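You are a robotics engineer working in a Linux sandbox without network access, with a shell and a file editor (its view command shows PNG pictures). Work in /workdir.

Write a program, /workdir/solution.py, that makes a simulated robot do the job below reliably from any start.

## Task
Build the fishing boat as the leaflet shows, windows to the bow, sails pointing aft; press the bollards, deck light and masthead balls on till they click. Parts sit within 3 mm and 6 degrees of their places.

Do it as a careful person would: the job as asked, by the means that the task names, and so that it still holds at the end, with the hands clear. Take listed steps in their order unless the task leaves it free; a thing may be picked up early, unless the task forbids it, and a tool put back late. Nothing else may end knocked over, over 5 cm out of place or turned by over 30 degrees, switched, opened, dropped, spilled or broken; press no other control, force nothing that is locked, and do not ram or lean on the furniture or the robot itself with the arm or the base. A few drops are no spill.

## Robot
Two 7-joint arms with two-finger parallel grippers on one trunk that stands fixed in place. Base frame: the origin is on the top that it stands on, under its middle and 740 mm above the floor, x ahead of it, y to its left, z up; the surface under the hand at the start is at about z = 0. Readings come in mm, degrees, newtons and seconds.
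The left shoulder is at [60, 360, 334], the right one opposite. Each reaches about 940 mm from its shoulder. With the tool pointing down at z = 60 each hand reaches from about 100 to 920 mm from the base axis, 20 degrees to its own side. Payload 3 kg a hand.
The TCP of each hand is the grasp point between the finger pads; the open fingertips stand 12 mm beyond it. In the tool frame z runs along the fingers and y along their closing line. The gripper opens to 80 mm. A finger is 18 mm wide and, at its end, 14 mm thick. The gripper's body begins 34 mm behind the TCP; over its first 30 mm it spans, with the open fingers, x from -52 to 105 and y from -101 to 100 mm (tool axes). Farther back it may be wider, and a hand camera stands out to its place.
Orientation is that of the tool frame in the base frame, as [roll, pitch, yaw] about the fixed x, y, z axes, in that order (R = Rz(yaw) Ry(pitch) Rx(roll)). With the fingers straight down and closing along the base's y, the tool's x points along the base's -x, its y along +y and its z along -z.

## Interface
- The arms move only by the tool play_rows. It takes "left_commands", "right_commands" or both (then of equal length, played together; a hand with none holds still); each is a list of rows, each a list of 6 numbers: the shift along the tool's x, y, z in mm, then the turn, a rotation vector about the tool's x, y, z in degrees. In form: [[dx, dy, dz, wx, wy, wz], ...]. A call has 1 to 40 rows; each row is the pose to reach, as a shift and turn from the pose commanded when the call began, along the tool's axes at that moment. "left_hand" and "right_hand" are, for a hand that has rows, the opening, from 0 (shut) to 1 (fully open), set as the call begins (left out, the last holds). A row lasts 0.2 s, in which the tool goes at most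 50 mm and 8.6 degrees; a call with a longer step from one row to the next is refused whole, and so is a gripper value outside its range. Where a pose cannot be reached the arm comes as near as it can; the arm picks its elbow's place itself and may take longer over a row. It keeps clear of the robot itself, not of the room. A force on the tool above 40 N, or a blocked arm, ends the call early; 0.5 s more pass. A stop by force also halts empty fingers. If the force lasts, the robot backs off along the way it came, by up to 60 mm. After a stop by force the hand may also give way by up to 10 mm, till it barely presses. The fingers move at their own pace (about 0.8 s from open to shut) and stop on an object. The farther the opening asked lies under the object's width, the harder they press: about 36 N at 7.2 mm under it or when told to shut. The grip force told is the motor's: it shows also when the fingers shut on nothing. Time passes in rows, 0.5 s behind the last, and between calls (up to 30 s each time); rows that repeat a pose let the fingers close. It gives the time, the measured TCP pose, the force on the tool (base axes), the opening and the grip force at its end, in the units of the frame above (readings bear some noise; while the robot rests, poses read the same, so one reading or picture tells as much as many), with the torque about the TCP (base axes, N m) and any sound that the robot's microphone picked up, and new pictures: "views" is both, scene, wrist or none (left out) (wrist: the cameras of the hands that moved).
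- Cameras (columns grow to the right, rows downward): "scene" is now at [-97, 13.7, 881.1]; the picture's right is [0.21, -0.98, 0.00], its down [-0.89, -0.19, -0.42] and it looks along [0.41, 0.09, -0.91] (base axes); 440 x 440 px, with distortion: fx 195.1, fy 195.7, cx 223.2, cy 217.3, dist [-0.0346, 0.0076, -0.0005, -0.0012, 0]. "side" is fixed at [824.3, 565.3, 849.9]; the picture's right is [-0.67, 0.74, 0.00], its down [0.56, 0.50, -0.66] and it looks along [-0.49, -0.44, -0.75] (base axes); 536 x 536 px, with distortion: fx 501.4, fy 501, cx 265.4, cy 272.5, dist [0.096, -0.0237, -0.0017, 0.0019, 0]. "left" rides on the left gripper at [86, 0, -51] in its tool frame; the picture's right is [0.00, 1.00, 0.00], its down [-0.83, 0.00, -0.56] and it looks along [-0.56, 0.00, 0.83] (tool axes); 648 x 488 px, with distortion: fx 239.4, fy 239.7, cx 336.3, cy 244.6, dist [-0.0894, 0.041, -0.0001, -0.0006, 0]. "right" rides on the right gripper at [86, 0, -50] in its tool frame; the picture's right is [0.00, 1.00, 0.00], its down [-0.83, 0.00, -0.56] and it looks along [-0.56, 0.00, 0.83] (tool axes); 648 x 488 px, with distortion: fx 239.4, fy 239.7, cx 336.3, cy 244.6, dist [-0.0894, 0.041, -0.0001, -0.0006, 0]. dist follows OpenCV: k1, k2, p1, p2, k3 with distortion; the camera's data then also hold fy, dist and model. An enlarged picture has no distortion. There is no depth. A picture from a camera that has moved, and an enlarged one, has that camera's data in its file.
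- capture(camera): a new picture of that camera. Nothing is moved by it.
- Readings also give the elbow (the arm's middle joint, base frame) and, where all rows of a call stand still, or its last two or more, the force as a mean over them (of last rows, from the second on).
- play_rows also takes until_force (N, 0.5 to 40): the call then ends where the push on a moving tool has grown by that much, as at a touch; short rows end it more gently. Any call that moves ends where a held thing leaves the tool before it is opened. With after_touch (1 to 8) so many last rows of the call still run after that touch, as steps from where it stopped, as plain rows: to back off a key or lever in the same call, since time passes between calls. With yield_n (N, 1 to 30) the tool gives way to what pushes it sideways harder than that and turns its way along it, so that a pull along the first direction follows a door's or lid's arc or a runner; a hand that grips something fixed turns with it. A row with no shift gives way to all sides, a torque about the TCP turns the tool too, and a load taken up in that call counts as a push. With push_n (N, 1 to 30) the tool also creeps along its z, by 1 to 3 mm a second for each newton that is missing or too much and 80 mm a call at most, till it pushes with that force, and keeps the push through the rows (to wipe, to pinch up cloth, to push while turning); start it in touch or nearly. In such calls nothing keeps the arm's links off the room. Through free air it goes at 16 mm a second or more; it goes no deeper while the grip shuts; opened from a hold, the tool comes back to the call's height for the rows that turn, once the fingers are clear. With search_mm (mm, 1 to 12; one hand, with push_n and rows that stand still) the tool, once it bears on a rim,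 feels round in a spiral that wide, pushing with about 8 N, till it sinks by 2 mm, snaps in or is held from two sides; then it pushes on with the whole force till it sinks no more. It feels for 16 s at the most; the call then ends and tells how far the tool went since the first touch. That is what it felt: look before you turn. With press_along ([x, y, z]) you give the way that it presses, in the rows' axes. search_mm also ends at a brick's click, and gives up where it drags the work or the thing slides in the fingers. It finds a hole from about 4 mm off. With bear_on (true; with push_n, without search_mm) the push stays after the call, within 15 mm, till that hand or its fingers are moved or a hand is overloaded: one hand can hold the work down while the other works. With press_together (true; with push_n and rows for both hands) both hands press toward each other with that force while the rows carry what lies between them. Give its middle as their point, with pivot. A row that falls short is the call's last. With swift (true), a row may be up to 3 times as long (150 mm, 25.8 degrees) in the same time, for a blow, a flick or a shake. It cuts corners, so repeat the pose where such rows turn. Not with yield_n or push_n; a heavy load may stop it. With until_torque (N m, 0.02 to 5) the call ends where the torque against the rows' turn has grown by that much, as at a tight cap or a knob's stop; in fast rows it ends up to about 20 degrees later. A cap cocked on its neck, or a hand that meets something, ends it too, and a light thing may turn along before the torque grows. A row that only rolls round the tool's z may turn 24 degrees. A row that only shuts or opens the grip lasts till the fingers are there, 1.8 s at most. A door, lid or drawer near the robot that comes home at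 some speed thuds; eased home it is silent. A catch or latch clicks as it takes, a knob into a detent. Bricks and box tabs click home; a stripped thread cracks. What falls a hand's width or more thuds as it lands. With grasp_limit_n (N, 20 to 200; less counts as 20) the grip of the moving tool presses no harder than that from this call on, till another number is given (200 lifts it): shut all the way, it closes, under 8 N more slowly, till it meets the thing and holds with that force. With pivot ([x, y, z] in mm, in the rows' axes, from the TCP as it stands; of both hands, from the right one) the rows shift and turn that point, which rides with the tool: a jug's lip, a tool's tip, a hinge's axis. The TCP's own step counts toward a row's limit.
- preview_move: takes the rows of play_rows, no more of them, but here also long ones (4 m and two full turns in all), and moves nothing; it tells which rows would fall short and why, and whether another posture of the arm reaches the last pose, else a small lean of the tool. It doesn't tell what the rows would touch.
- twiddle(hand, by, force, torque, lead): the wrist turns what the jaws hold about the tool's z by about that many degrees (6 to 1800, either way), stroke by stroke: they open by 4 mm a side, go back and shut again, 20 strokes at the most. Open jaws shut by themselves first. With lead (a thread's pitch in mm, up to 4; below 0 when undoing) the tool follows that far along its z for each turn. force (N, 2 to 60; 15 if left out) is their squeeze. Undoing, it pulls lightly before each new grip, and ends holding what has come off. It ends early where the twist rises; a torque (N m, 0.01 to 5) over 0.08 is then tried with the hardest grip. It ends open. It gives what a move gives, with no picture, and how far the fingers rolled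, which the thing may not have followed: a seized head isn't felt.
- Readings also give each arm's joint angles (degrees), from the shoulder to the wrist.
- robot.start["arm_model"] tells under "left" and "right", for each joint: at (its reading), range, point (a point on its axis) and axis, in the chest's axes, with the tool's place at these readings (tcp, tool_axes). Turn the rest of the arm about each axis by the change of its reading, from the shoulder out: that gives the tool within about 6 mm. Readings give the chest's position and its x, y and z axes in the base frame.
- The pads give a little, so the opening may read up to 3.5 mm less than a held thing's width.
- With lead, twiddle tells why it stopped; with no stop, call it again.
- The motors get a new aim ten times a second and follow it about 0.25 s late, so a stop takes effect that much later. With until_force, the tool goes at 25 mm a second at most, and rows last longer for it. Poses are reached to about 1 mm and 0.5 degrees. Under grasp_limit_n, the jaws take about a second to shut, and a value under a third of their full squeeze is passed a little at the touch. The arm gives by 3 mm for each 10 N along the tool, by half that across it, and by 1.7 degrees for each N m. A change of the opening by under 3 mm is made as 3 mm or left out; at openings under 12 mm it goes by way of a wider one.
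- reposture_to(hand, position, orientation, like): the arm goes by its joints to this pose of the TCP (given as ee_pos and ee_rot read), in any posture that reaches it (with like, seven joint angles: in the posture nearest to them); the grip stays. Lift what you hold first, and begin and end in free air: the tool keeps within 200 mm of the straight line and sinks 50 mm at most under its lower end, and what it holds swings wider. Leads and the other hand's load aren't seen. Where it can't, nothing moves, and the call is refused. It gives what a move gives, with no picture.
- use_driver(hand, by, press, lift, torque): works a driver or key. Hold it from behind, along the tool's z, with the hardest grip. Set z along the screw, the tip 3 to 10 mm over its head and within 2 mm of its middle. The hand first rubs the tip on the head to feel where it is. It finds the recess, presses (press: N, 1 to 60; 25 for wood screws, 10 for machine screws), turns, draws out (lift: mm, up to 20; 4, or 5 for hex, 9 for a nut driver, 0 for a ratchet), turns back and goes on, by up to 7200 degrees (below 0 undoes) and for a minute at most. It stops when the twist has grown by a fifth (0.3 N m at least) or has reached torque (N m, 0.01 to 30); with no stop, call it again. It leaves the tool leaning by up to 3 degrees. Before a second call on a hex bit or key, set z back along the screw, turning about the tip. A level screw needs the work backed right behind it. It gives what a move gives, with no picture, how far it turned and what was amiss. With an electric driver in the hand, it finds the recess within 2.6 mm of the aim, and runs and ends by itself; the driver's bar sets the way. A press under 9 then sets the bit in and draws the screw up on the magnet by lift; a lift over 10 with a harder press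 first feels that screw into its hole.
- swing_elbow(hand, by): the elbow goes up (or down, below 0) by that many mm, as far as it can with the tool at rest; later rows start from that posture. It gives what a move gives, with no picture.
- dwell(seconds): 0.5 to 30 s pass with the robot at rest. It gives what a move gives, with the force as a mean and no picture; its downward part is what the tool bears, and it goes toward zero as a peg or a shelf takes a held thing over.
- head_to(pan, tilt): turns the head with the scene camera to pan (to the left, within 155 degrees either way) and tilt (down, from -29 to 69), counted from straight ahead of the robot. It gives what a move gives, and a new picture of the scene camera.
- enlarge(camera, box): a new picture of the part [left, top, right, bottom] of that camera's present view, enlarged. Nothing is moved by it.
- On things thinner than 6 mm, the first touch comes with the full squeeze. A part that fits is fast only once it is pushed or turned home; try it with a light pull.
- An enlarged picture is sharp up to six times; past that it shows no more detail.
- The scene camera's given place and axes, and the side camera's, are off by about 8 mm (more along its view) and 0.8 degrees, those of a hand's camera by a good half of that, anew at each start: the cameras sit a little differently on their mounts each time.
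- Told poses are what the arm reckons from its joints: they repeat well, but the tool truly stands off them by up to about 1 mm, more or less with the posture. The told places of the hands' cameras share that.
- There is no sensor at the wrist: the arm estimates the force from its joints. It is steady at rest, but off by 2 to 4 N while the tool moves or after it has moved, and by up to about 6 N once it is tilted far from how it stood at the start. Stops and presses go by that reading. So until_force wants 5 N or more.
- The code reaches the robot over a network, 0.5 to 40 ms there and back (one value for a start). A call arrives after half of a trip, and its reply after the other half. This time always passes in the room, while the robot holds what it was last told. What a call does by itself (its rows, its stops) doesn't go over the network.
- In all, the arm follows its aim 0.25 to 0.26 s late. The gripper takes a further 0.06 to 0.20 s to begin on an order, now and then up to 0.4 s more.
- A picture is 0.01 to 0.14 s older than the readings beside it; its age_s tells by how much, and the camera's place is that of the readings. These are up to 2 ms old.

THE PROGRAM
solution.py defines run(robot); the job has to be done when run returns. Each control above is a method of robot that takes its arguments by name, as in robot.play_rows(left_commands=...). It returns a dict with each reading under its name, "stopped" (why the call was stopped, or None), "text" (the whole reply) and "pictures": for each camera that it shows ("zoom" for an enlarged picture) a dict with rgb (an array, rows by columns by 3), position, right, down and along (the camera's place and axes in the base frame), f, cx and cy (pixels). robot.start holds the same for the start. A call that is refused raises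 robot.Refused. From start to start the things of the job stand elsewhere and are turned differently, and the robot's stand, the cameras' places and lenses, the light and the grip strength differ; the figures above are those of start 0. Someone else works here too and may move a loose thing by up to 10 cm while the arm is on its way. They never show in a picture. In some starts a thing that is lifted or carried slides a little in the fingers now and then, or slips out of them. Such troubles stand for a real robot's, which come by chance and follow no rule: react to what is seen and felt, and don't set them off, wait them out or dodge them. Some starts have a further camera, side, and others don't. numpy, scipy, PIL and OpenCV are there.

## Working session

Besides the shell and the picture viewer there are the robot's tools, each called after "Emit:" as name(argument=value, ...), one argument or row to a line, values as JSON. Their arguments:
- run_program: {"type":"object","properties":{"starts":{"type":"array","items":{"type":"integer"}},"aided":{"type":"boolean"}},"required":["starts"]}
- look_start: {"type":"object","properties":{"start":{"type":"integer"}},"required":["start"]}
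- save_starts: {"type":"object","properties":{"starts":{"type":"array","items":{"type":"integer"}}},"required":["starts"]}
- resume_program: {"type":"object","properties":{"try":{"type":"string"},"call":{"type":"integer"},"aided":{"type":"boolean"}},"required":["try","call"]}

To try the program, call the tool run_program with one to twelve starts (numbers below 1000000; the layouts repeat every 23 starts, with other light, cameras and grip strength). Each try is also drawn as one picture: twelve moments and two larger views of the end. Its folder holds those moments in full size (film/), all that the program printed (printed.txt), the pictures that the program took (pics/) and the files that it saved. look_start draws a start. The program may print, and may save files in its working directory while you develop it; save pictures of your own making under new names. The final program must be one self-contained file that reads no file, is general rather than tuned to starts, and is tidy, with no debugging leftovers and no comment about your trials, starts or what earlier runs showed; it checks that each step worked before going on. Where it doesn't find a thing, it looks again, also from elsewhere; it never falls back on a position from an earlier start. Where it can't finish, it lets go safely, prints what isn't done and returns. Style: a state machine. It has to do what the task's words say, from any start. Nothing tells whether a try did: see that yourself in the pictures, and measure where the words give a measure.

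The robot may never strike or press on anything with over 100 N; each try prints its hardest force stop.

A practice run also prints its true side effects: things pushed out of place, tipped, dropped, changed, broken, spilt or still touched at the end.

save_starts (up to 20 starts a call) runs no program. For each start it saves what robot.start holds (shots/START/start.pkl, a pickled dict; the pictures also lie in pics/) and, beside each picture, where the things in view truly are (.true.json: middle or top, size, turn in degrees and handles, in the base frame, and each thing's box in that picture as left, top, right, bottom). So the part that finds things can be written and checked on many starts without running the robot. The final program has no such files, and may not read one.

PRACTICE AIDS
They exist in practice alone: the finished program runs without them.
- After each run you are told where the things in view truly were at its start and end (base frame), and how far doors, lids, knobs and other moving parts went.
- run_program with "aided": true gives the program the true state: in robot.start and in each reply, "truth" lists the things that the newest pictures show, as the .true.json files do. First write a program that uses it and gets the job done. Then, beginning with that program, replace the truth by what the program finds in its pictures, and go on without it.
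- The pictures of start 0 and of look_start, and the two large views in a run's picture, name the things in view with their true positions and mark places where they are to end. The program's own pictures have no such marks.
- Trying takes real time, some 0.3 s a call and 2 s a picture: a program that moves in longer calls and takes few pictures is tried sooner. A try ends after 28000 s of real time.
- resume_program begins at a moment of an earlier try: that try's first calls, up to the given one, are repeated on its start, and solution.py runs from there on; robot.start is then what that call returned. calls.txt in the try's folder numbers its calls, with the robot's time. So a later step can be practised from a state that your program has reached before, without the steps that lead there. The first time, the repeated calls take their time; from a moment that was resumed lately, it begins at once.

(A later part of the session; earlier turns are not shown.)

```bash
cd /workdir && cat > /tmp/e3.py <<'EOF'
import sys; sys.path.insert(0,'dev'); from ed import *
I='src/i_scout.py'
sub(I,"""        poses = [search(views[-1], shape, [seat @ frame(yaw=yaw) for yaw in yaws], np.outer(heights, UP), odds)]
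""","""        rake = frame(rotation=spin([0, -RAKE * kind.swivels, 0]))
        poses = [search(views[-1], shape, [seat @ frame(yaw=yaw) @ rake for yaw in yaws], np.outer(heights, UP), odds)]
""")
sub(I,"""        sightings = []
        for pose in likely + poses:
            pose, _ = refine(views, shape, pose, (0.4, 0.4, 0.5, 0.4, 0.4, 2 if kind.period else 0))
""","""        if step.racked:
            likely, poses = ([leaning(views[-1], kind, pose) for pose in some] for some in ([seat @ rake], poses))
            likely += [part.pose] * (len(views) > 1)
        sightings = []
        for pose in likely + poses:
            pose, _ = refine(views, shape, pose, (0.4, 0.4, 0.5, 0.4, 0.4, 2 if kind.period else 0))
""")
sub(I,"def examine(view,",'''def leaning(view, kind, pose):
    """How a mast or a sail, which stands about at that pose, leans in its play."""
    turns = grid(span(2, 1), span(2, 1), span(4 * kind.swivels, 2))
    shifts = grid(span(2.5, 0.5), span(2.5, 0.5), [0.0])
    odds = 1 / (1 + 0.03 * np.hypot(np.linalg.norm(turns * [1, 1, 0.4], axis=1)[:, None], np.linalg.norm(shifts, axis=1)))
    return search(view, kind.shape, [pose @ frame(rotation=spin(turn)) for turn in turns], shifts, odds)


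def examine(view,''')
sub('dev/m1.py',"t=true_of(run,e['call'],name)","t=true_of(run,e['call'],name,carry(home,part.shape.middle))")
sub('dev/m1.py',"""            for t in c[3].get('truth') or []:
                if t['name']==name: best=t
""","""            ts=[t for t in c[3].get('truth') or [] if t['name']==name or t['name']=='mast' and name.endswith(' mast')]
            if ts: best=min(ts,key=lambda t:np.linalg.norm(t['centre']-near))
""")
sub('dev/m1.py',"def true_of(run,call,name):","def true_of(run,call,name,near):")
sub('dev/m1.py',"        S[who,bool(there),bool(good)]+=1\n","        S[who,bool(there),bool(good)]+=1; D[who[:9],name[-4:],bool(there)].append((r.cover,r.share,abs(dy)*there,dp*there))\n")
sub('dev/m1.py',"S=collections.Counter()","S=collections.Counter(); D=collections.defaultdict(list)")
sub('dev/m1.py',"    _print(dict(S))\n","    for k,d in sorted(D.items()): _print(k,len(d),*(np.round(np.percentile(np.array(d)[:,j],[0,10,50,100]),2).tolist() for j in range(4)))\n")
EOF
python3 /tmp/e3.py; python3 build.py dev/tail.py dev/opt.py; time all=1 python3 dev/m1.py 29 30 2>&1 | tail -40
```

```text
29_1 574 white sail inspect there c 0.68 s 0.72 dyaw -5.6 dp 2.7 tilt 2 1.3s
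29_7 879 white sail inspect gone c 0.48 s 0.36 dyaw 17.4 dp 183.2 tilt 90 1.5s
29_8 713 white sail inspect there c 0.61 s 0.62 dyaw -1.5 dp 4.5 tilt 2 1.5s
29_8 719 white sail look_from there c 0.78 s 0.47 dyaw -4.1 dp 1.7 tilt 2 1.7s
29_8 742 white sail inspect there c 0.75 s 0.43 dyaw -8.8 dp 4.1 tilt 2 1.3s
30_19 583 white sail look_at_p there c 0.29 s 0.76 dyaw -0.6 dp 0.8 tilt 2 1.4s
30_19 588 white sail look_at_p there c 0.35 s 0.77 dyaw -0.7 dp 0.8 tilt 2 1.5s
('inspect', 'mast', True) 34 [0.84, 0.9, 0.96, 0.99] [0.65, 0.69, 0.74, 0.78] [0.0, 0.0, 0.0, 0.0] [0.2, 0.32, 0.67, 2.0]
('inspect', 'sail', False) 1 [0.48, 0.48, 0.48, 0.48] [0.36, 0.36, 0.36, 0.36] [0.0, 0.0, 0.0, 0.0] [0.0, 0.0, 0.0, 0.0]
('inspect', 'sail', True) 29 [0.61, 0.7, 0.87, 0.98] [0.43, 0.61, 0.74, 0.89] [0.01, 0.04, 0.22, 8.76] [0.21, 0.89, 1.63, 4.45]
('look_at_p', 'mast', False) 13 [0.08, 0.16, 0.48, 0.62] [0.04, 0.06, 0.14, 0.27] [0.0, 0.0, 0.0, 0.0] [0.0, 0.0, 0.0, 0.0]
('look_at_p', 'mast', True) 9 [0.95, 0.95, 0.98, 0.99] [0.63, 0.63, 0.7, 0.79] [0.0, 0.0, 0.0, 0.0] [0.22, 0.34, 1.12, 2.75]
('look_at_p', 'sail', False) 32 [0.0, 0.0, 0.06, 0.98] [0.03, 0.11, 0.16, 0.42] [0.0, 0.0, 0.0, 0.0] [0.0, 0.0, 0.0, 0.0]
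('look_at_p', 'sail', True) 19 [0.29, 0.74, 0.94, 0.98] [0.57, 0.62, 0.82, 0.93] [0.03, 0.08, 0.21, 0.66] [0.6, 0.76, 0.96, 1.7]
('look_from', 'sail', False) 1 [0.15, 0.15, 0.15, 0.15] [0.17, 0.17, 0.17, 0.17] [0.0, 0.0, 0.0, 0.0] [0.0, 0.0, 0.0, 0.0]
('look_from', 'sail', True) 13 [0.78, 0.86, 0.9, 0.96] [0.47, 0.49, 0.62, 0.75] [0.07, 0.07, 0.29, 4.06] [0.27, 0.45, 1.21, 2.13]
real	3m8.113s
user	3m21.885s
sys	0m0.854s
```

View /workdir/v/a.png

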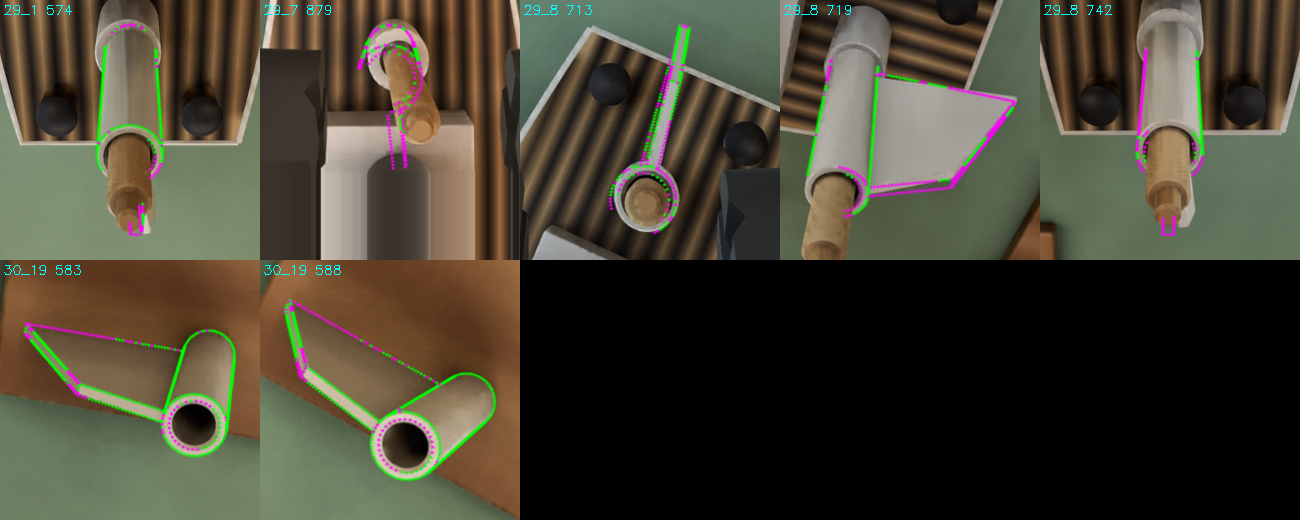

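```bash
cd /workdir && grep -E "^\[(713|719|742|574)\].*measure_fitted" runs/029_start8/log.txt runs/029_start1/log.txt | cut -c1-160; python3 dev/tt.py 29_8 690 760 "white sail" "boat hull"| cut -c1-150 | tail -8
```

```text
runs/029_start8/log.txt:[713]   measure_fitted: 1 cover 0.50 share 0.57 off [-0.14, 0.09, 0.01] [-0.3, -0.2, 6.0] 0.5s
runs/029_start8/log.txt:[719]   measure_fitted: 2 cover 0.73 share 0.44 off [-0.09, 0.24, 0.06] [-0.6, -0.2, 6.2] 0.7s
runs/029_start8/log.txt:[742]   measure_fitted: 1 cover 0.79 share 0.43 off [-0.08, 0.85, -0.0] [-1.2, -0.1, 0.2] 0.5s
runs/029_start1/log.txt:[574]   measure_fitted: 1 cover 0.49 share 0.51 off [-0.07, 0.53, 0.03] [-0.9, -0.1, 1.4] 0.6s
29_8 690 white sa [263, 228, 230] y-82 t0 | 696 white sa [263, 229, 263] y-82 t0 | 699 white sa [261, 231, 242] y-82 t0 | 701 white sa [261, 231, 236]
```

```bash
cd /workdir && cat > /tmp/n.py <<'EOF'
exec(open('/workdir/dev/m1.py').read().split("if __name__")[0])
run='29_8'; name='white sail'; step=next(s for s in STEPS if s.name==name)
views=[]
for c in (713,719):
    b,h,v=stage(at(run,c)); W=b.world; part=b.by[name]; v.screens=W.screens([part]); views.append(v); _print(pp(W.hull.pose),pp(b.by['aft mast'].pose))
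home=W.seat(step); t=true_of(run,719,name,carry(home,part.shape.middle)); _print(t['yaw']-yaw_of(home),t['centre'],pp(home),[x for x in truth_at(run,719) if 'hull' in x['name']][0]['centre'])
_r=refine
def refine(vs,sh,p,sp,*a,**k):
    r=_r(vs,sh,p,sp,*a,**k)
    if not a: _print(six_of(inverse(home)@p),'->',six_of(inverse(home)@r[0]),'%.2f'%r[1])
    return r
for vs in (views[:1],views[1:],views):
    r=b.scout.measure_fitted(vs,step,home); _print('==',r.cover,r.share,six_of(inverse(home)@part.pose))
EOF
python3 /tmp/n.py
```

```text
(272.52 71.18 0.17 | yaw -86.7 lean 0.1) (264.71 206.49 62.31 | yaw -86.7 lean 0.1)
(272.52 71.18 0.17 | yaw -86.7 lean 0.1) (264.71 206.49 62.31 | yaw -86.7 lean 0.1)
7.691914196100328 [262.0, 231.0, 133.0] (264.71 206.46 97.31 | yaw -86.7 lean 0.1) [274.0, 70.0, 68.0]
[-0.6 -2.5 -0.  -2.  -2.4  4. ] -> [-0.5 -2.4  0.  -2.  -2.3  3.9] 0.47
[-0.  -0.   5.  -0.9 -2.5  6. ] -> [-0.  -0.   5.  -0.7 -2.5  6.2] 0.62
== 0.6118573413617415 0.6238323721026541 [-0.  -0.   5.  -0.7 -2.5  6.2]
[ 0.5  0.5  0.  -1.  -2.4  4. ] -> [ 0.4  0.6  0.  -1.1 -2.4  4.1] 0.44
[ 0.6  1.   0.   0.  -2.4  5. ] -> [ 0.4  1.  -0.   0.  -2.4  5.2] 0.39
== 0.9304511278195489 0.466368390462154 [ 0.4  0.6  0.  -1.1 -2.4  4.1]
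[ 0.5  0.5  0.  -1.  -2.4  4. ] -> [ 0.4  0.8 -0.1 -1.5 -2.4  3.6] 0.44
[ 0.4  0.6  0.  -1.1 -2.4  4.1] -> [ 0.4  0.8 -0.1 -1.5 -2.4  3.7] 0.44
[ 0.6  1.   0.   0.  -2.4  5. ] -> [ 0.3  1.   0.  -0.1 -2.4  6.8] 0.49
== 0.7834953758596158 0.47489231138636073 [ 0.4  0.8 -0.1 -1.5 -2.4  3.6]
```

```bash
cd /workdir && cat > /tmp/e4.py <<'EOF'
import sys; sys.path.insert(0,'dev'); from ed import *
I,J='src/i_scout.py','src/j_builder.py'
between(I,"    def measure_fitted(self, views, step, seat):","def calibrate(",'''    def measure_fitted(self, views, step, seat):
        """Fits a part to the pictures: in that seat, unless it clearly stands proud, turned or tipped."""
        part, kind, shape = self.world.parts[step], step.kind, step.kind.shape
        seat = aligned(kind, seat, part.pose)
        yaws, heights = span(180 if kind.period == 360 else 0, 3), np.arange(0, min(step.slide, 25) + 2, 0.5)
        odds = 1 / (1 + np.hypot(0.01 * heights, np.minimum(0.004 * np.abs(yaws), 0.05)[:, None]))
        turned = [seat @ frame(yaw=yaw) @ frame(rotation=spin([0, -RAKE * kind.swivels, 0])) for yaw in yaws]
        poses = [search(views[-1], shape, turned, np.zeros((1, 3)), odds[:, :1]) if kind.swivels else seat,
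                 search(views[-1], shape, turned, np.outer(heights, UP), odds)]
        if step.racked:
            poses = [leaning(views[-1], kind, pose) for pose in poses]
        for axis in () if kind.pegged else circle(1, 0, count=4):
            tipped = [frame(rotation=spin(axis * lean)) for lean in range(7, 21, 2)]
            tipped = [seat @ shifted(pose, -carry(pose, shape.corners)[:, 2].min() * UP) for pose in tipped]
            poses.append(search(views[-1], shape, tipped, np.outer(span(4, 0.5), seat[:3, :3] @ np.cross(axis, UP))))
        sightings = []
        for pose in [part.pose] * (len(views) - 1) + poses:
            pose, _ = refine(views, shape, pose, (0.4, 0.4, 0.5, 0.4, 0.4, 2 if kind.period else 0))
            shares = [refine([view], shape, pose, (0.4, 0.4, 0.2, 0, 0, 0), (4, 2))[1] for view in views]
            shown = [len(Sight(view, shape, inverse(view.pose) @ pose).points) + 1e-3 for view in views]
            sightings.append(Sighting(kind, pose, coverage(views, kind, pose), np.average(shares, weights=shown)))
        best = sightings[np.argmax([sighting.score + 0.15 * (k < len(views)) for k, sighting in enumerate(sightings)])]
        part.put(faced(views, part, best.pose), part.parent)
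        return best


''')
sub(I,"                    if not sighting.credible or sighting.share < 0.45:\n","                    if sighting.cover < 0.25 or sighting.share < 0.5:\n")
sub(J,'''        """Takes a free hand to where its camera sees a part on the boat from the side; returns the view, or None."""
        hull = self.world.hull.pose
        side = hull[:2, 1] * np.sign(part.local[1, 3].round(-1) or -hull[:2, 1] @ hull[:2, 3])
''','''        """Takes a free hand to see a part on the boat from the side, a sail from half aft; the view, or None."""
        hull = self.world.hull.pose
        side = hull[:2, 1] * np.sign(part.local[1, 3].round(-1) or -hull[:2, 1] @ hull[:2, 3])
        side = side - part.kind.swivels * part.pose[:2, 0]
''')
sub('dev/m1.py',"v.screens=b.world.screens([b.by[name]]); views=[v]","v.screens=b.world.screens([b.by[name]]); views=[v]; b.scout.measure_fitted(views,step,b.world.seat(step)); first=b.by[name].pose")
sub('dev/m1.py',"        if part.pose is None: continue\n","        if part.pose is None: continue\n        if views: part.put(first,part.parent)\n")
sub('dev/m1.py',"(r.credible and r.share>=.45)","(r.cover>=.25 and r.share>=.5)")
EOF
python3 /tmp/e4.py; python3 build.py dev/tail.py dev/opt.py; time python3 dev/m1.py 29 30 2>&1 | tail -40
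```

```text
30_19 632 white sail look_at_p there c 0.46 s 0.41 dyaw -153.9 dp 46.3 tilt 2 1.6s
('inspect', 'mast', True) 34 [0.84, 0.9, 0.96, 0.99] [0.65, 0.69, 0.74, 0.78] [0.0, 0.0, 0.0, 0.0] [0.2, 0.32, 0.67, 2.0]
('inspect', 'sail', False) 1 [0.43, 0.43, 0.43, 0.43] [0.33, 0.33, 0.33, 0.33] [0.0, 0.0, 0.0, 0.0] [0.0, 0.0, 0.0, 0.0]
('inspect', 'sail', True) 29 [0.35, 0.52, 0.81, 0.98] [0.42, 0.48, 0.73, 0.88] [0.02, 0.11, 1.11, 157.83] [0.21, 1.06, 1.69, 67.47]
('look_at_p', 'mast', False) 13 [0.08, 0.16, 0.48, 0.62] [0.04, 0.06, 0.14, 0.27] [0.0, 0.0, 0.0, 0.0] [0.0, 0.0, 0.0, 0.0]
('look_at_p', 'mast', True) 9 [0.95, 0.95, 0.98, 0.99] [0.63, 0.63, 0.7, 0.79] [0.0, 0.0, 0.0, 0.0] [0.22, 0.34, 1.12, 2.75]
('look_at_p', 'sail', False) 32 [0.0, 0.0, 0.02, 0.92] [0.1, 0.12, 0.2, 0.46] [0.0, 0.0, 0.0, 0.0] [0.0, 0.0, 0.0, 0.0]
('look_at_p', 'sail', True) 19 [0.28, 0.44, 0.93, 0.98] [0.41, 0.61, 0.82, 0.93] [0.03, 0.09, 0.19, 153.91] [0.6, 0.76, 1.18, 46.32]
('look_from', 'sail', False) 1 [0.33, 0.33, 0.33, 0.33] [0.17, 0.17, 0.17, 0.17] [0.0, 0.0, 0.0, 0.0] [0.0, 0.0, 0.0, 0.0]
('look_from', 'sail', True) 13 [0.82, 0.87, 0.89, 0.96] [0.49, 0.53, 0.63, 0.74] [0.14, 0.16, 0.3, 1.18] [0.25, 0.47, 1.33, 2.32]
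real	3m54.067s
user	4m10.344s
sys	0m0.970s
```

```bash
cd /workdir && cat > /tmp/e5.py <<'EOF'
import sys; sys.path.insert(0,'dev'); from ed import *
I,J='src/i_scout.py','src/j_builder.py'
between(J,"    def inspect(self):","    def check(self):",'''    def inspect(self):
        """Measures the part on the boat, from a second side if one picture leaves doubt; tells whether it is there."""
        step, part, kind = self.step, self.part, self.step.kind
        views = [self.scout.close_view(self.hand, part, 14)]
        if not kind.swivels:
            sighting = self.scout.measure_fitted(views, step, self.world.seat(step))
            plain = sighting.credible and (not kind.tokens or facing(views, kind, part.pose) > 0.3)
            if (kind.clicks and sighting.cover > 0.4) or (plain and (self.faults() <= TOLERANCES).all()):
                return True
        view = self.look_from_abeam(part, 200)
        sighting = self.scout.measure_fitted([*views, view] if view else views, step, self.world.seat(step))
        return sighting.cover > 0.25 and (kind.clicks or sighting.share > 0.3)

''')
sub('dev/m1.py',"; b.scout.measure_fitted(views,step,b.world.seat(step)); first=b.by[name].pose","; first=b.by[name].pose")
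EOF
python3 /tmp/e5.py; python3 build.py dev/tail.py dev/opt.py; grep -n -E "DROP|BLOCKED" runs/030_start14/log.txt | cut -c1-140 | head -20
```

```text
1:[0] DROPS {'fore mast': ['carry', 1], 'orange sail': ['lift', 60.69366022261749]}
13:[15] BLOCKED the right camera's pictures of the hull don't agree
25:[28] BLOCKED the right camera's pictures of the hull don't agree
37:[41] BLOCKED the right camera's pictures of the hull don't agree
49:[54] BLOCKED the right camera's pictures of the hull don't agree
61:[67] BLOCKED the right camera's pictures of the hull don't agree
73:[80] BLOCKED the right camera's pictures of the hull don't agree
85:[93] BLOCKED the right camera's pictures of the hull don't agree
97:[106] BLOCKED the right camera's pictures of the hull don't agree
109:[119] BLOCKED the right camera's pictures of the hull don't agree
463:[338] BLOCKED a part slipped out of the left hand
658:[486] BLOCKED a part slipped out of the right hand
797:[589] FORCED DROP fore mast (294.60 222.55 114.21 | yaw 59.8 lean 0.2)
800:[591] BLOCKED a part slipped out of the right hand
822:[597] BLOCKED the right arm stopped on its way: stopped (right hand): the force on the tool passed its limit at 68 N (the readings are f
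885:[629] BLOCKED a part slipped out of the right hand
972:[697] BLOCKED the grip missed the part
```

```bash
cd /workdir && cat > dev/d1.py <<'EOF'
# d1.py RUNS : where slipped parts came to rest, and what followed
exec(open('/workdir/dev/ev.py').read())
import re
for run in runs(*A):
    txt=open(rundir(run)+'/log.txt').read().split('\n'); step=None; st=None
    for i,l in enumerate(txt):
        m=re.match(r'\[(\d+)\] == (\w+) (.*) t=',l)
        if m: st,step=m[2],m[3]
        if 'BLOCKED a part slipped' in l:
            call=int(l[1:].split(']')[0]); e=[e for e in looks(run) if e['call']<=call][-1]; name=e['part']
            if 'all' not in os.environ and not ('sail' in name or name.endswith('mast')): continue
            nxt=[c for c in calls_of(run) if call<c[0]<call+40 and isinstance(c[3],dict) and c[3].get('truth')]
            pos=np.array([c for c in calls_of(run) if c[0]==call][0][3][e['hand']+'_ee_pos'])
            ts=[t for c in nxt[:4] for t in c[3]['truth'] if t['name'] in name]
            t=min(ts,key=lambda t:np.linalg.norm((t['centre']-pos)[:2])) if ts else None
            after=[x.split('BLOCKED ')[1][:22] for x in txt[i+1:] if 'BLOCKED' in x][:3]
            _print(run,call,name[:11],st,'F' if 'FORCED' in ' '.join(txt[i-4:i]) else 'r','tcp',pos.round().astype(int).tolist(),'->',t and (np.array(t['centre']).astype(int).tolist(),t.get('tilt')),'|','; '.join(after))
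EOF
python3 dev/d1.py 29 30
```

```text
30_12 514 aft mast take F tcp [523, 406, 192] -> ([521, 405, 82], 0) | a part slipped out of 
30_12 579 orange sail take F tcp [397, 298, 171] -> ([411, 330, 53], 2) | 
30_13 335 aft mast take F tcp [484, 422, 176] -> ([485, 421, 82], 0) | no way to bring the ca; a part slipped out of ; a part slipped out of 
30_14 591 fore mast carry F tcp [294, 223, 229] -> ([295, 223, 132], 0) | the right arm stopped ; a part slipped out of ; the grip missed the pa
30_14 629 fore mast take r tcp [228, 351, 58] -> ([194, 345, 11], 96) | the grip missed the pa
30_15 513 fore mast take F tcp [481, 364, 172] -> ([481, 363, 82], 0) | a part slipped out of ; a part slipped out of ; no free way for the le
30_15 623 orange sail carry F tcp [369, 101, 263] -> ([381, 182, 21], 119) | no free way for the le; no free way for the le; a part is nowhere to b
30_16 483 aft mast take F tcp [407, 425, 170] -> ([406, 424, 82], 0) | a part slipped out of ; a part slipped out of ; the grip missed the pa
30_16 621 white sail take F tcp [328, 419, 126] -> ([342, 440, 48], 1) | a part slipped out of ; the grip missed the pa; the grip missed the pa
30_16 643 white sail carry r tcp [408, 381, 257] -> ([452, 542, 5], 90) | the grip missed the pa; the grip missed the pa; a part is nowhere to b
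30_18 531 aft mast carry F tcp [365, 274, 191] -> ([300, 274, 15], 82) | no way to bring the wh; no way to bring the wh; no way to bring the wh
30_19 436 fore mast take F tcp [485, 270, 192] -> ([485, 270, 82], 0) | a part slipped out of ; a part is nowhere to b
30_19 579 white sail take F tcp [398, 373, 137] -> ([393, 397, 48], 2) | a part is nowhere to b
30_20 575 white sail take F tcp [323, 369, 143] -> ([328, 393, 48], 1) | 
30_22 449 fore mast take F tcp [456, 174, 179] -> ([456, 174, 82], 0) | a part slipped out of ; a part is nowhere to b; no way to bring the fo
30_22 547 orange sail take F tcp [387, 181, 134] -> ([384, 215, 54], 2) | a part is nowhere to b; no way to bring the fo; no way to bring the fo
30_3 466 fore mast carry F tcp [397, 115, 225] -> ([398, 115, 70], 1) | 
```

```bash
cd /workdir && all=1 python3 dev/d1.py 29 30 | grep " r tcp" | cut -d'|' -f1
```

```text
29_21 205 deckhouse carry r tcp [392, -388, 108] -> ([355, -371, 13], 0) 
29_4 288 wheelhouse take r tcp [17, -147, 79] -> ([25, -147, 16], 0) 
29_4 369 deck light take r tcp [195, -393, 65] -> ([191, -396, 8], 90) 
30_10 255 wheelhouse carry r tcp [412, -227, 130] -> ([448, -258, 16], 0) 
30_13 293 cabin roof take r tcp [479, -191, 89] -> ([479, -192, 8], 0) 
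30_13 388 mast collar take r tcp [165, 127, 74] -> ([180, 102, 10], 90) 
30_13 427 mast collar carry r tcp [268, 233, 246] -> ([285, 126, 132], 0) 
30_14 338 deckhouse take r tcp [136, -96, 104] -> ([145, -87, 13], 0) 
30_14 486 deck light carry r tcp [462, -193, 89] -> ([424, -207, 8], 90) 
30_14 629 fore mast take r tcp [228, 351, 58] -> ([194, 345, 11], 96) 
30_15 67 winch drum take r tcp [444, 78, 67] -> ([445, 81, 11], 0) 
30_15 266 deckhouse take r tcp [376, -236, 73] -> ([372, -237, 13], 0) 
30_15 578 mast collar take r tcp [151, 146, 88] -> ([152, 145, 8], 0) 
30_16 643 white sail carry r tcp [408, 381, 257] -> ([452, 542, 5], 90) 
```

```bash
cd /workdir && cat > /tmp/e6.py <<'EOF'
import sys; sys.path.insert(0,'dev'); from ed import *
D,G='src/d_kit.py','src/g_plan.py'
sub(D,"ON_PORT, ON_STARBOARD = (-90, 0, 0), (90, 0, 0)","ON_PORT, ON_STARBOARD, ON_LEECH = (-90, 0, 0), (90, 0, 0), (0, -119, 0)")
sub(D,"ways=(ON_PORT, ON_STARBOARD), corner=head","ways=(ON_PORT, ON_STARBOARD, ON_LEECH), corner=head")
sub(D,"""plain=[lathe([(5, 0), (5, 18.2)])]), ("wood",),
            widths=(10,), holds=(112, 122), grippable=(0, 130), ways=(LIES,))""","""plain=[lathe([(5, 0), (5, 18.2)])]),
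            ("wood", "black"), widths=(10,), holds=(112, 122), grippable=(0, 130), ways=(LIES, STANDS),
            flip=UPENDED, tokens=[(5 * way + 14 * UP, way) for way in circle(1, 0, count=4)])""")
sub(G,"if lean_of(rest) < 135","if lean_of(rest) < 112")
sub(G,"""                     + np.hypot(roll, skew) / 6 + np.abs(shift) / 6)""","""                     + np.hypot(roll, skew) / 6 + np.abs(shift) / 6 + np.maximum(np.abs(skew) - 15, 0) / 2 * (not length))""")
EOF
python3 /tmp/e6.py; python3 build.py dev/tail.py dev/opt.py; cat > dev/m2.py <<'EOF'
# m2.py RUN "name" call... : examine a lost part afresh in identify looks
exec(open('/workdir/dev/ev.py').read())
import re
ims=[]
for k in A:
    if '_' in k: run=k; continue
    if not k[0].isdigit(): name=k; continue
    lo,hi=map(int,(k+'-'+k).split('-')[:2])
    txt=open(rundir(run)+'/log.txt').read()
    for e in looks(run):
        if lo<=e['call']<=hi and 'identify' in e['caller'] and len(ims)<12:
            m=re.search(r'\[%d\]   identify: \[(.*?)\] r(\d+)'%e['call'],txt); pt=np.array(m[1].split(),float); rad=float(m[2])
            if rad<20: continue
            b,h,v=stage(e); part=b.by[name]; kind=part.kind; v.screens=b.world.screens([*b.scout.loose(h),*b.world.clutter]); floor=round(pt[2]-SPOT_HEIGHT)
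            rs=[examine(v,kind,pt,6+max(0.4*kind.shape.radius,rad-0.7*kind.shape.radius),[r],floor) for r in kind.rests]
            s=examine(v,kind,pt,6+max(0.4*kind.shape.radius,rad-0.7*kind.shape.radius),kind.rests,floor); P=faced([v],part,s.pose)
            _print(run,e['call'],pt,rad,' '.join('%.2f/%.2f'%(r.cover,r.share) for r in rs),'ring %.2f'%ringed(v,s),'vote %.1f'%facing([v],kind,s.pose),carry(P,kind.shape.middle),pp(P)[-22:])
            im=cv2.resize(draw(v,[(kind.shape,P)],1),(400,300)); cv2.putText(im,f"{run} {e['call']}",(3,14),0,.5,(255,255,0),1); ims.append(im)
sheet(ims,3)
EOF
python3 dev/m2.py "fore mast" 30_3 466-480 30_14 591-596 629-640 "aft mast" 30_18 531-545 "orange sail" 30_15 623-650
```

```text
30_3 471 [377.5 133.1  12. ] 36.0 0.44/0.50 0.70/0.33 ring 0.96 vote -0.8 [347.7 152.6   5. ] | yaw 129.1 lean 90.0)
30_3 473 [323.  435.1  24. ] 73.0 0.37/0.11 0.33/0.11 ring 0.58 vote 0.1 [284.1 409.5  17. ] | yaw -58.2 lean 90.0)
30_3 479 [443.9  84.4  12. ] 63.0 0.77/0.42 0.79/0.55 ring 0.98 vote 0.9 [396.6 116.   69.8] 00 | yaw 0.0 lean 0.0)
30_14 595 [339.1 277.   12. ] 41.0 0.45/0.55 0.65/0.30 ring 0.91 vote -0.2 [333.6 272.5   5. ]  | yaw 55.9 lean 90.0)
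30_14 596 [324.8 276.7  12. ] 23.0 0.46/0.53 0.63/0.32 ring 0.90 vote 0.0 [342.4 283.7   5. ]  | yaw 46.6 lean 90.0)
30_14 639 [190.1 347.   12. ] 63.0 0.83/0.88 0.43/0.25 ring 0.97 vote -1.7 [196.1 345.9   5. ] | yaw -81.9 lean 90.0)
30_18 535 [307.4 248.5  12. ] 41.0 0.54/0.85 0.61/0.27 ring 0.96 vote 0.8 [299.5 274.4   5. ] | yaw -55.9 lean 90.0)
30_18 536 [697.  373.4  12. ] 34.0 0.00/0.00 0.00/0.00 ring 0.62 vote -0.8 [741.2 365.9   5. ] | yaw 180.0 lean 90.0)
30_18 543 [171.1 246.4  12. ] 45.0 0.00/0.00 0.00/0.00 ring 0.76 vote 0.8 [127.9 278.7   5. ]  | yaw 93.0 lean 90.0)Traceback (most recent call last):
  File "/workdir/dev/m2.py", line 17, in <module>
    _print(run,e['call'],pt,rad,' '.join('%.2f/%.2f'%(r.cover,r.share) for r in rs),'ring %.2f'%ringed(v,s),'vote %.1f'%facing([v],kind,s.pose),carry(P,kind.shape.middle),pp(P)[-22:])
                                                                                                                        ~~~~~~^^^^^^^^^^^^^^^^^
  File "/workdir/dev/_all.py", line 1785, in facing
    vote, ways = 0.0, ((pose, 1), (kind.flipped(pose), -1))
                                   ~~~~~~~~~~~~^^^^^^
  File "/workdir/dev/_all.py", line 594, in flipped
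    return pose @ frame(self.shape.middle, rotation=spin(self.flip)) @ frame(-self.shape.middle)
                                                    ~~~~^^^^^^^^^^^
  File "/workdir/dev/_all.py", line 40, in spin
    return Rotation.from_rotvec(degrees, degrees=True).as_matrix()
           ~~~~~~~~~~~~~~~~~~~~^^^^^^^^^^^^^^^^^^^^^^^
  File "scipy/spatial/transform/_rotation.pyx", line 1280, in scipy.spatial.transform._rotation.Rotation.from_rotvec
ValueError: Expected `rot_vec` to have shape (3,) or (N, 3), got (0,)
```

```bash
cd /workdir && sed -i "s/'vote %.1f'%facing(\[v\],kind,s.pose)/'vote %.1f'%(facing([v],kind,s.pose) if kind.flip else 0)/; s/            if rad<20: continue/            if rad<20 or 'STRANGER' in txt[m.end():m.end()+10] and 'mast' in name and run=='30_18': continue/" dev/m2.py; python3 dev/m2.py "fore mast" 30_3 466-480 30_14 591-596 629-640 "aft mast" 30_18 531-545 "orange sail" 30_15 623-640 | tail -6
```

```text
30_14 595 [339.1 277.   12. ] 41.0 0.45/0.55 0.65/0.30 ring 0.91 vote -0.2 [333.6 272.5   5. ]  | yaw 55.9 lean 90.0)
30_14 596 [324.8 276.7  12. ] 23.0 0.46/0.53 0.63/0.32 ring 0.90 vote 0.0 [342.4 283.7   5. ]  | yaw 46.6 lean 90.0)
30_14 639 [190.1 347.   12. ] 63.0 0.83/0.88 0.43/0.25 ring 0.97 vote -1.7 [196.1 345.9   5. ] | yaw -81.9 lean 90.0)
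30_18 535 [307.4 248.5  12. ] 41.0 0.54/0.85 0.61/0.27 ring 0.96 vote 0.8 [299.5 274.4   5. ] | yaw -55.9 lean 90.0)
30_15 626 [387.9 189.3  12. ] 58.0 0.29/0.22 0.28/0.42 0.75/0.90 ring 0.98 vote 0.0 [381.2 182.7  20.8] | yaw 84.7 lean 119.0)
30_15 627 [292.8  68.6  74. ] 23.0 0.00/0.00 0.00/0.00 0.00/0.00 ring 0.50 vote 0.0 [281.5  66.   67.2]  | yaw 45.0 lean 90.0)
```

View /workdir/v/a.png

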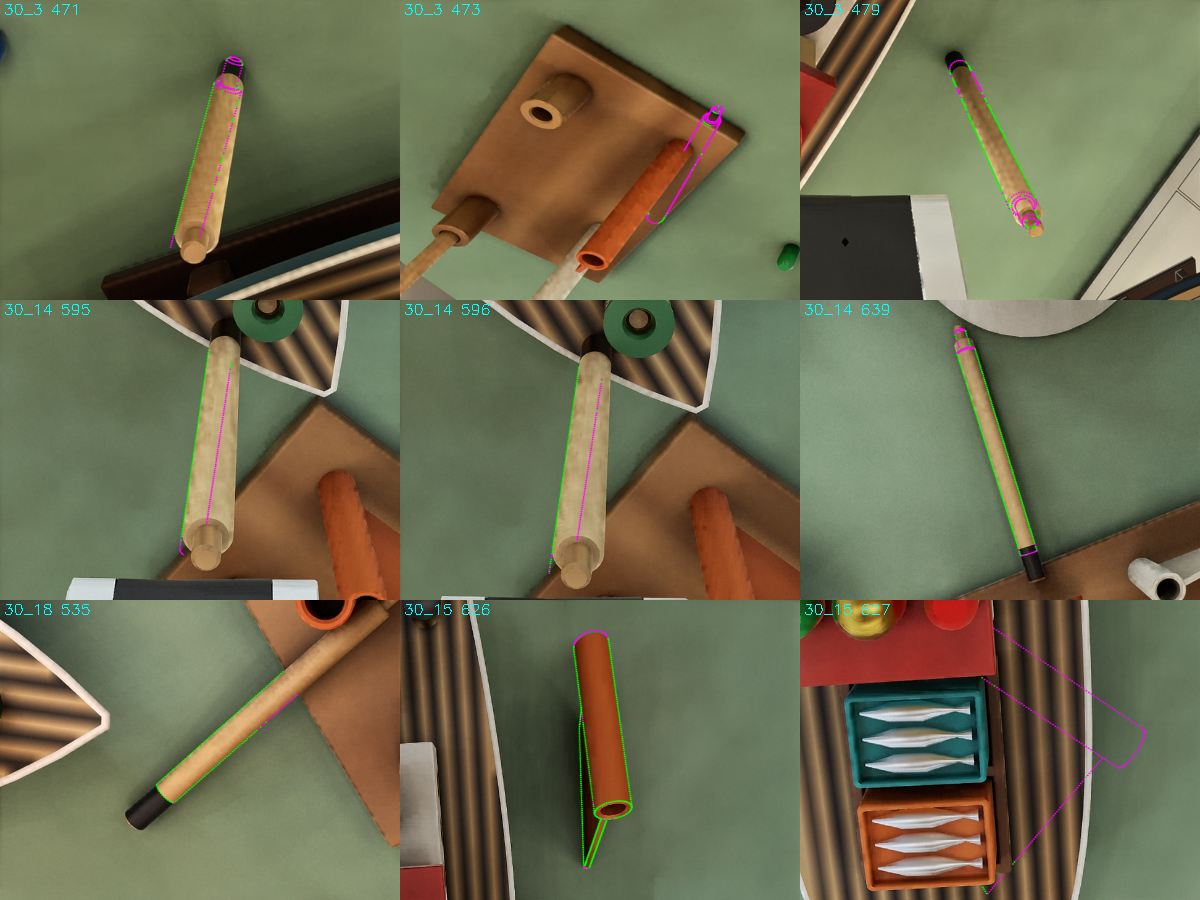

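```bash
cd /workdir && cat > /tmp/e7.py <<'EOF'
import sys; sys.path.insert(0,'dev'); from ed import *
I='src/i_scout.py'
sub(I,"""        if best is None or not best.credible or (best.share < 0.45 if floor else ringed(view, best) < 0.6):
            return False
""","""        if best is None or not best.credible or (best.share < 0.45 if floor else ringed(view, best) < 0.6):
            return False
        if best.kind is MAST and best.share < 0.6:      # one long edge will match almost anything
            return False
""")
EOF
python3 /tmp/e7.py; python3 build.py dev/tail.py dev/opt.py; ls shots/22/pics; cat dev/p4.py | head -30; sed -n '/== plan/,+21p' runs/030_start22/log.txt | head -22 | cut -c1-110
```

```text
000_left.json
000_left.png
000_left.true.json
000_right.json
000_right.png
000_right.true.json
000_scene.json
000_scene.png
000_scene.true.json
000_side.json
000_side.png
000_side.true.json
exec(open('/workdir/dev/p3.py').read().split("if __name__")[0])
b=load(A0[0]); W=b.world; P=b.planner; step=next(s for s in STEPS if s.name==A0[1]); part=W.parts[step]
for upto in (STEPS[0],STEPS[6],step):
  with P.ahead(list(STEPS),upto):
    G_=P.rough_picks(part); _print(upto.name,'groups',len(G_),sum(map(len,G_)))
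    if G_:
        g=np.concatenate(G_)
        for arm in W.arms:
            idx,q=arm.postures(g['tool']); ok=arm.slack(q)>5
            room=W.arm_room(arm,q[ok],arm.bulk,[part],P.idles(arm)[0]) if ok.any() else np.array([-99])
            _print(' ',arm.name,len(q),ok.sum(),np.sort(room)[::-1][:5])
        _print('  tool z',np.unique(np.round(g['tool'][:,:3,2]*4)/4+0.,axis=0).tolist()[:12])
[89] == plan winch drum t=93
      winch drum (366.43 -11.78 0.00 | yaw -0.0 lean 0.0)
      port bollard (396.21 -115.39 0.00 | yaw -0.0 lean 0.0)
      starboard bollard (389.60 -328.38 -0.00 | yaw -0.0 lean 0.0)
      orange fish load (530.50 -365.22 0.00 | yaw 146.9 lean 0.0)
      teal fish load (460.63 -294.75 -0.00 | yaw 85.6 lean 0.0)
      deckhouse (252.12 -377.05 0.00 | yaw 10.4 lean 0.0)
      smokestack (313.96 -500.04 -0.00 | yaw -0.0 lean 0.0)
      wheelhouse (101.76 -561.91 -0.00 | yaw -66.6 lean 0.0)
      cabin roof (421.47 -417.46 0.00 | yaw 154.6 lean 0.0)
      deck light (240.11 -542.34 8.00 | yaw 117.4 lean 90.0)
      red side lamp (307.38 -107.69 0.00 | yaw -0.0 lean 0.0)
      green side lamp (379.53 32.31 -0.00 | yaw 0.0 lean 0.0)
      fore mast (456.63 171.70 12.00 | yaw -94.4 lean 0.0)
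      aft mast (468.22 321.25 12.00 | yaw -94.4 lean 0.0)
      mast collar (131.67 209.08 -0.00 | yaw 0.0 lean 0.0)
      orange sail (386.84 177.11 12.00 | yaw -94.4 lean 0.0)
      white sail (395.72 291.76 12.00 | yaw -94.4 lean 0.0)
      fore masthead ball (159.38 -310.20 0.00 | yaw -0.0 lean 0.0)
      aft masthead ball (219.43 283.04 0.00 | yaw 0.0 lean 0.0)
      table [ -87.4 -698.1  758.6  499.9] clutter [(array([ 622., -518.,    0.]), array([ 678., -482.,   84.])
[89]   transfer: right cost 5.3 (pick 1.2 place 4.0) w15/27 grip [ 0. -0. 17.] tilt 0 slant 0/0 q [ 35.   8.  
```

```bash
cd /workdir && python3 -c "
from PIL import Image
a=Image.open('shots/22/pics/000_scene.png').convert('RGB'); b=Image.open('shots/22/pics/000_side.png').convert('RGB')
a=a.crop((120,120,400,330)).resize((840,630),Image.LANCZOS)
im=Image.new('RGB',(840+536,630)); im.paste(a,(0,0)); im.paste(b,(840,0)); im.save('v/a.png')"; grep -E "calibrate:|transfer:" runs/030_start22/log.txt | cut -c1-150 | head -8; sed -n 1,80p src/e_arm.py
```

```text
[18]   calibrate: right (169.81 -75.57 0.00 | yaw -74.1 lean 0.0) corr [1.92, 4.6, 3.63] [0.03, -0.09, -0.04] mount [86.81, -0.91, -50.57] 1.0s
[42]   calibrate: left (169.39 -75.75 0.00 | yaw -73.8 lean 0.0) corr [-1.34, -0.01, -0.92] [0.28, -0.0, -0.04] mount [88.1, -1.14, -51.46] 1.0s
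[89]   transfer: right cost 5.3 (pick 1.2 place 4.0) w15/27 grip [ 0. -0. 17.] tilt 0 slant 0/0 q [ 35.   8.   1. 153.  -1.  19.   6.] -> [   1.   28.
[89]   transfer: right cost 6.4 (pick 2.2 place 4.2) w15/27 grip [ 0. -0. 17.] tilt 0 slant 0/0 q [  6.  -2.  -1. 168.  -0.  14.  36.] -> [ -5.  62.  
[89]   transfer: right cost 9.9 (pick 1.3 place 8.5) w44/56 grip [ 0.  0. 23.] tilt 0 slant 0/0 q [  2.  13.  -2. 143.   1.  24.  32.] -> [ 130.   10.
[89]   transfer: left cost 7.5 (pick 1.4 place 5.3) w44/56 grip [-0. -0. 26.] tilt 0 slant 0/0 q [ 60.  57.  -3.  65.   3.  58. -37.] -> [  7.  16.  6
[89]   transfer: left cost 15.5 (pick 9.1 place 5.7) w54/66 grip [25.9  0.  28.5] tilt 28 slant 28/28 q [62. 62.  9. 57. 21. 69. 69.] -> [ 14.  10.  6
[89]   transfer: right cost 6.9 (pick 5.7 place 1.1) w25/37 grip [-1.9 -0.  37.5] tilt 28 slant 28/28 q [-24.  -1.  -5. 156.   0.  53.   1.] -> [ 69. 
# ---------------------------------------------------------------- the arms' kinematics

UPPER_ARM = np.array([82.5, 0.0, 316.0])
FOREARM = np.array([-82.5, 0.0, 384.0])
WRIST_TO_TOOL = np.array([-88.0, 0.0, 207.0])
FINGERS_DOWN = np.diag([-1.0, 1.0, -1.0])
CAMERA_MOUNT = frame([86, 0, -51], rotation=spin([0, -34, 0]) @ spin([0, 0, 90]))
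TOOL = 6
FINGERTIP = 12.0

# A sphere that rides on a link. It has to keep `room` from things, and the robot keeps it a `berth` from itself.
# `jaw` tells which way the gripper's opening moves it.
SPHERE = np.dtype([("link", int), ("at", float, 3), ("radius", float), ("room", float), ("berth", float),
                   ("jaw", float)])
# The right arm as rods of spheres: link, the rod's two ends in that link's axes, radius, room, berth.
ARM_RODS = [
    (0, (0, 0, -190), (0, 0, -120), 60, 0, 34), (0, (0, -10, -80), (0, -78, 0), 58, 0, 34),
    (1, (0, 78, 0), (0, 10, 80), 58, 0, 34), (1, (0, 0, 120), (0, 0, 190), 58, 8, 34),
    (2, (0, 0, 215), (35, 20, 270), 58, 10, 36), (2, (82, 20, 316), (82, 62, 316), 56, 10, 36),
    (3, (0, -20, 0), (0, -62, 0), 56, 10, 36), (3, (-40, -25, 45), (-82, 0, 100), 58, 10, 36),
    (4, (0, 0, -250), (0, 10, -210), 58, 10, 36), (4, (0, 50, -185), (0, 55, -175), 45, 10, 36),
    (4, (0, 76, -150), (0, 94, -45), 34, 10, 36), (4, (0, 45, 0), (0, 82, 0), 50, 10, 36),
    (5, (0, 0, 0), (-45, 0, 0), 50, 8, 36), (5, (-88, 0, -42), (-88, 0, 25), 47, 8, 36),
    (6, (0, 0, -145), (0, 0, -130), 46, 6, 34),
    *((6, (12 * x, 45 * y, -127), (9 * x, 66 * y, -123), 24, 4, 34) for x in (1, -1) for y in (1, -1)),
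    (6, (0, -80, -98), (0, 80, -98), 23, 3, 35), (6, (0, -81, -76), (0, 81, -76), 23, 3, 35),
    (6, (0, -82, -55), (0, 82, -55), 21, 2, 35), (6, (-10, -93, -42), (-10, 93, -42), 8, 2, 35),
    (6, (10, -93, -42), (10, 93, -42), 8, 2, 35), (6, (-42, -10, -50), (-42, 10, -50), 12, 1, 33),
    (6, (-40, 0, -60), (-40, 0, -72), 18, 1, 33), (6, (35, 0, -97), (72, 0, -70), 10, 4, 26),
    (6, (87, -4, -55), (87, 4, -55), 21, 4, 26),
]
# One finger's spheres: x, y from the pad's face, z, radius.
FINGER_SPHERES = ([(x, y, z, 3) for x in (-6, 0, 6) for y in (3, 11) for z in (-3, 3, 9)]
                  + [(x, y, z, 6.5) for x in (-4, 4) for y, z in ((12, -9), (16, -16), (19, -23), (19, -30))])
SPHERES = np.array(
    [(link, centre, radius, room, berth, 0) for link, a, b, radius, room, berth in ARM_RODS
     for centre in np.linspace(a, b, 1 + math.ceil(math.dist(a, b) / (0.9 * radius)))]
    + [(TOOL, (x, jaw * y, z), radius, 1, 35, jaw) for jaw in (1, -1) for x, y, z, radius in FINGER_SPHERES], SPHERE)
HAND = SPHERES[SPHERES["link"] == TOOL]


def hand_centres(poses, openings):
    """Where the hand's spheres are (n, spheres, 3) at the tool poses."""
    at = np.tile(HAND["at"], (len(poses), 1, 1))
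    at[..., 1] += np.multiply.outer(openings, HAND["jaw"]) / 2
    return at @ poses[:, :3, :3].transpose(0, 2, 1) + poses[:, None, :3, 3]


def finger_shape():
    """One finger as its camera sees it, the pad's face at y = 0."""
    side = [(8.8, -5.1), (8.8, 8.7), (7.9, 10.8), (5.8, 11.7)]
    outline = side + [(-x, z) for x, z in side[::-1]]
    stem = np.array([rectangle(18, 7.3, -5.1, 0, 11.9), rectangle(21, 13.7, -22.4, 0, 18.9),
                     rectangle(21, 13.7, -35, 0, 18.9)])
    return Shape([plate(outline, 0, 9.5)], plain=[plate(outline, 9.5, 14.3), stem], step=0.5)


FINGER = finger_shape()
PALM = Shape(plain=[block(40, 202, -120, -34)])


def finger_poses(opening):
    return [frame(yaw=yaw) @ frame([0, opening / 2, 0]) for yaw in (0, 180)]


def turns(axis, degrees):
    """Rotation matrices about the y (1) or z (2) axis for an array of angles."""
    angle = np.radians(degrees)
    out = np.zeros(angle.shape + (3, 3))
    a, b = (axis + 1) % 3, (axis + 2) % 3
    out[..., axis, axis] = 1
    out[..., a, a] = out[..., b, b] = np.cos(angle)
    out[..., b, a], out[..., a, b] = np.sin(angle), -np.sin(angle)
    return out


def tool_pose(xyz, yaw, tilt=0.0):
    """The tool with its fingers down, turned about the vertical; a positive tilt lifts its camera."""
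    return frame(xyz, yaw) @ frame(rotation=FINGERS_DOWN @ spin([0, tilt, 0]))
```

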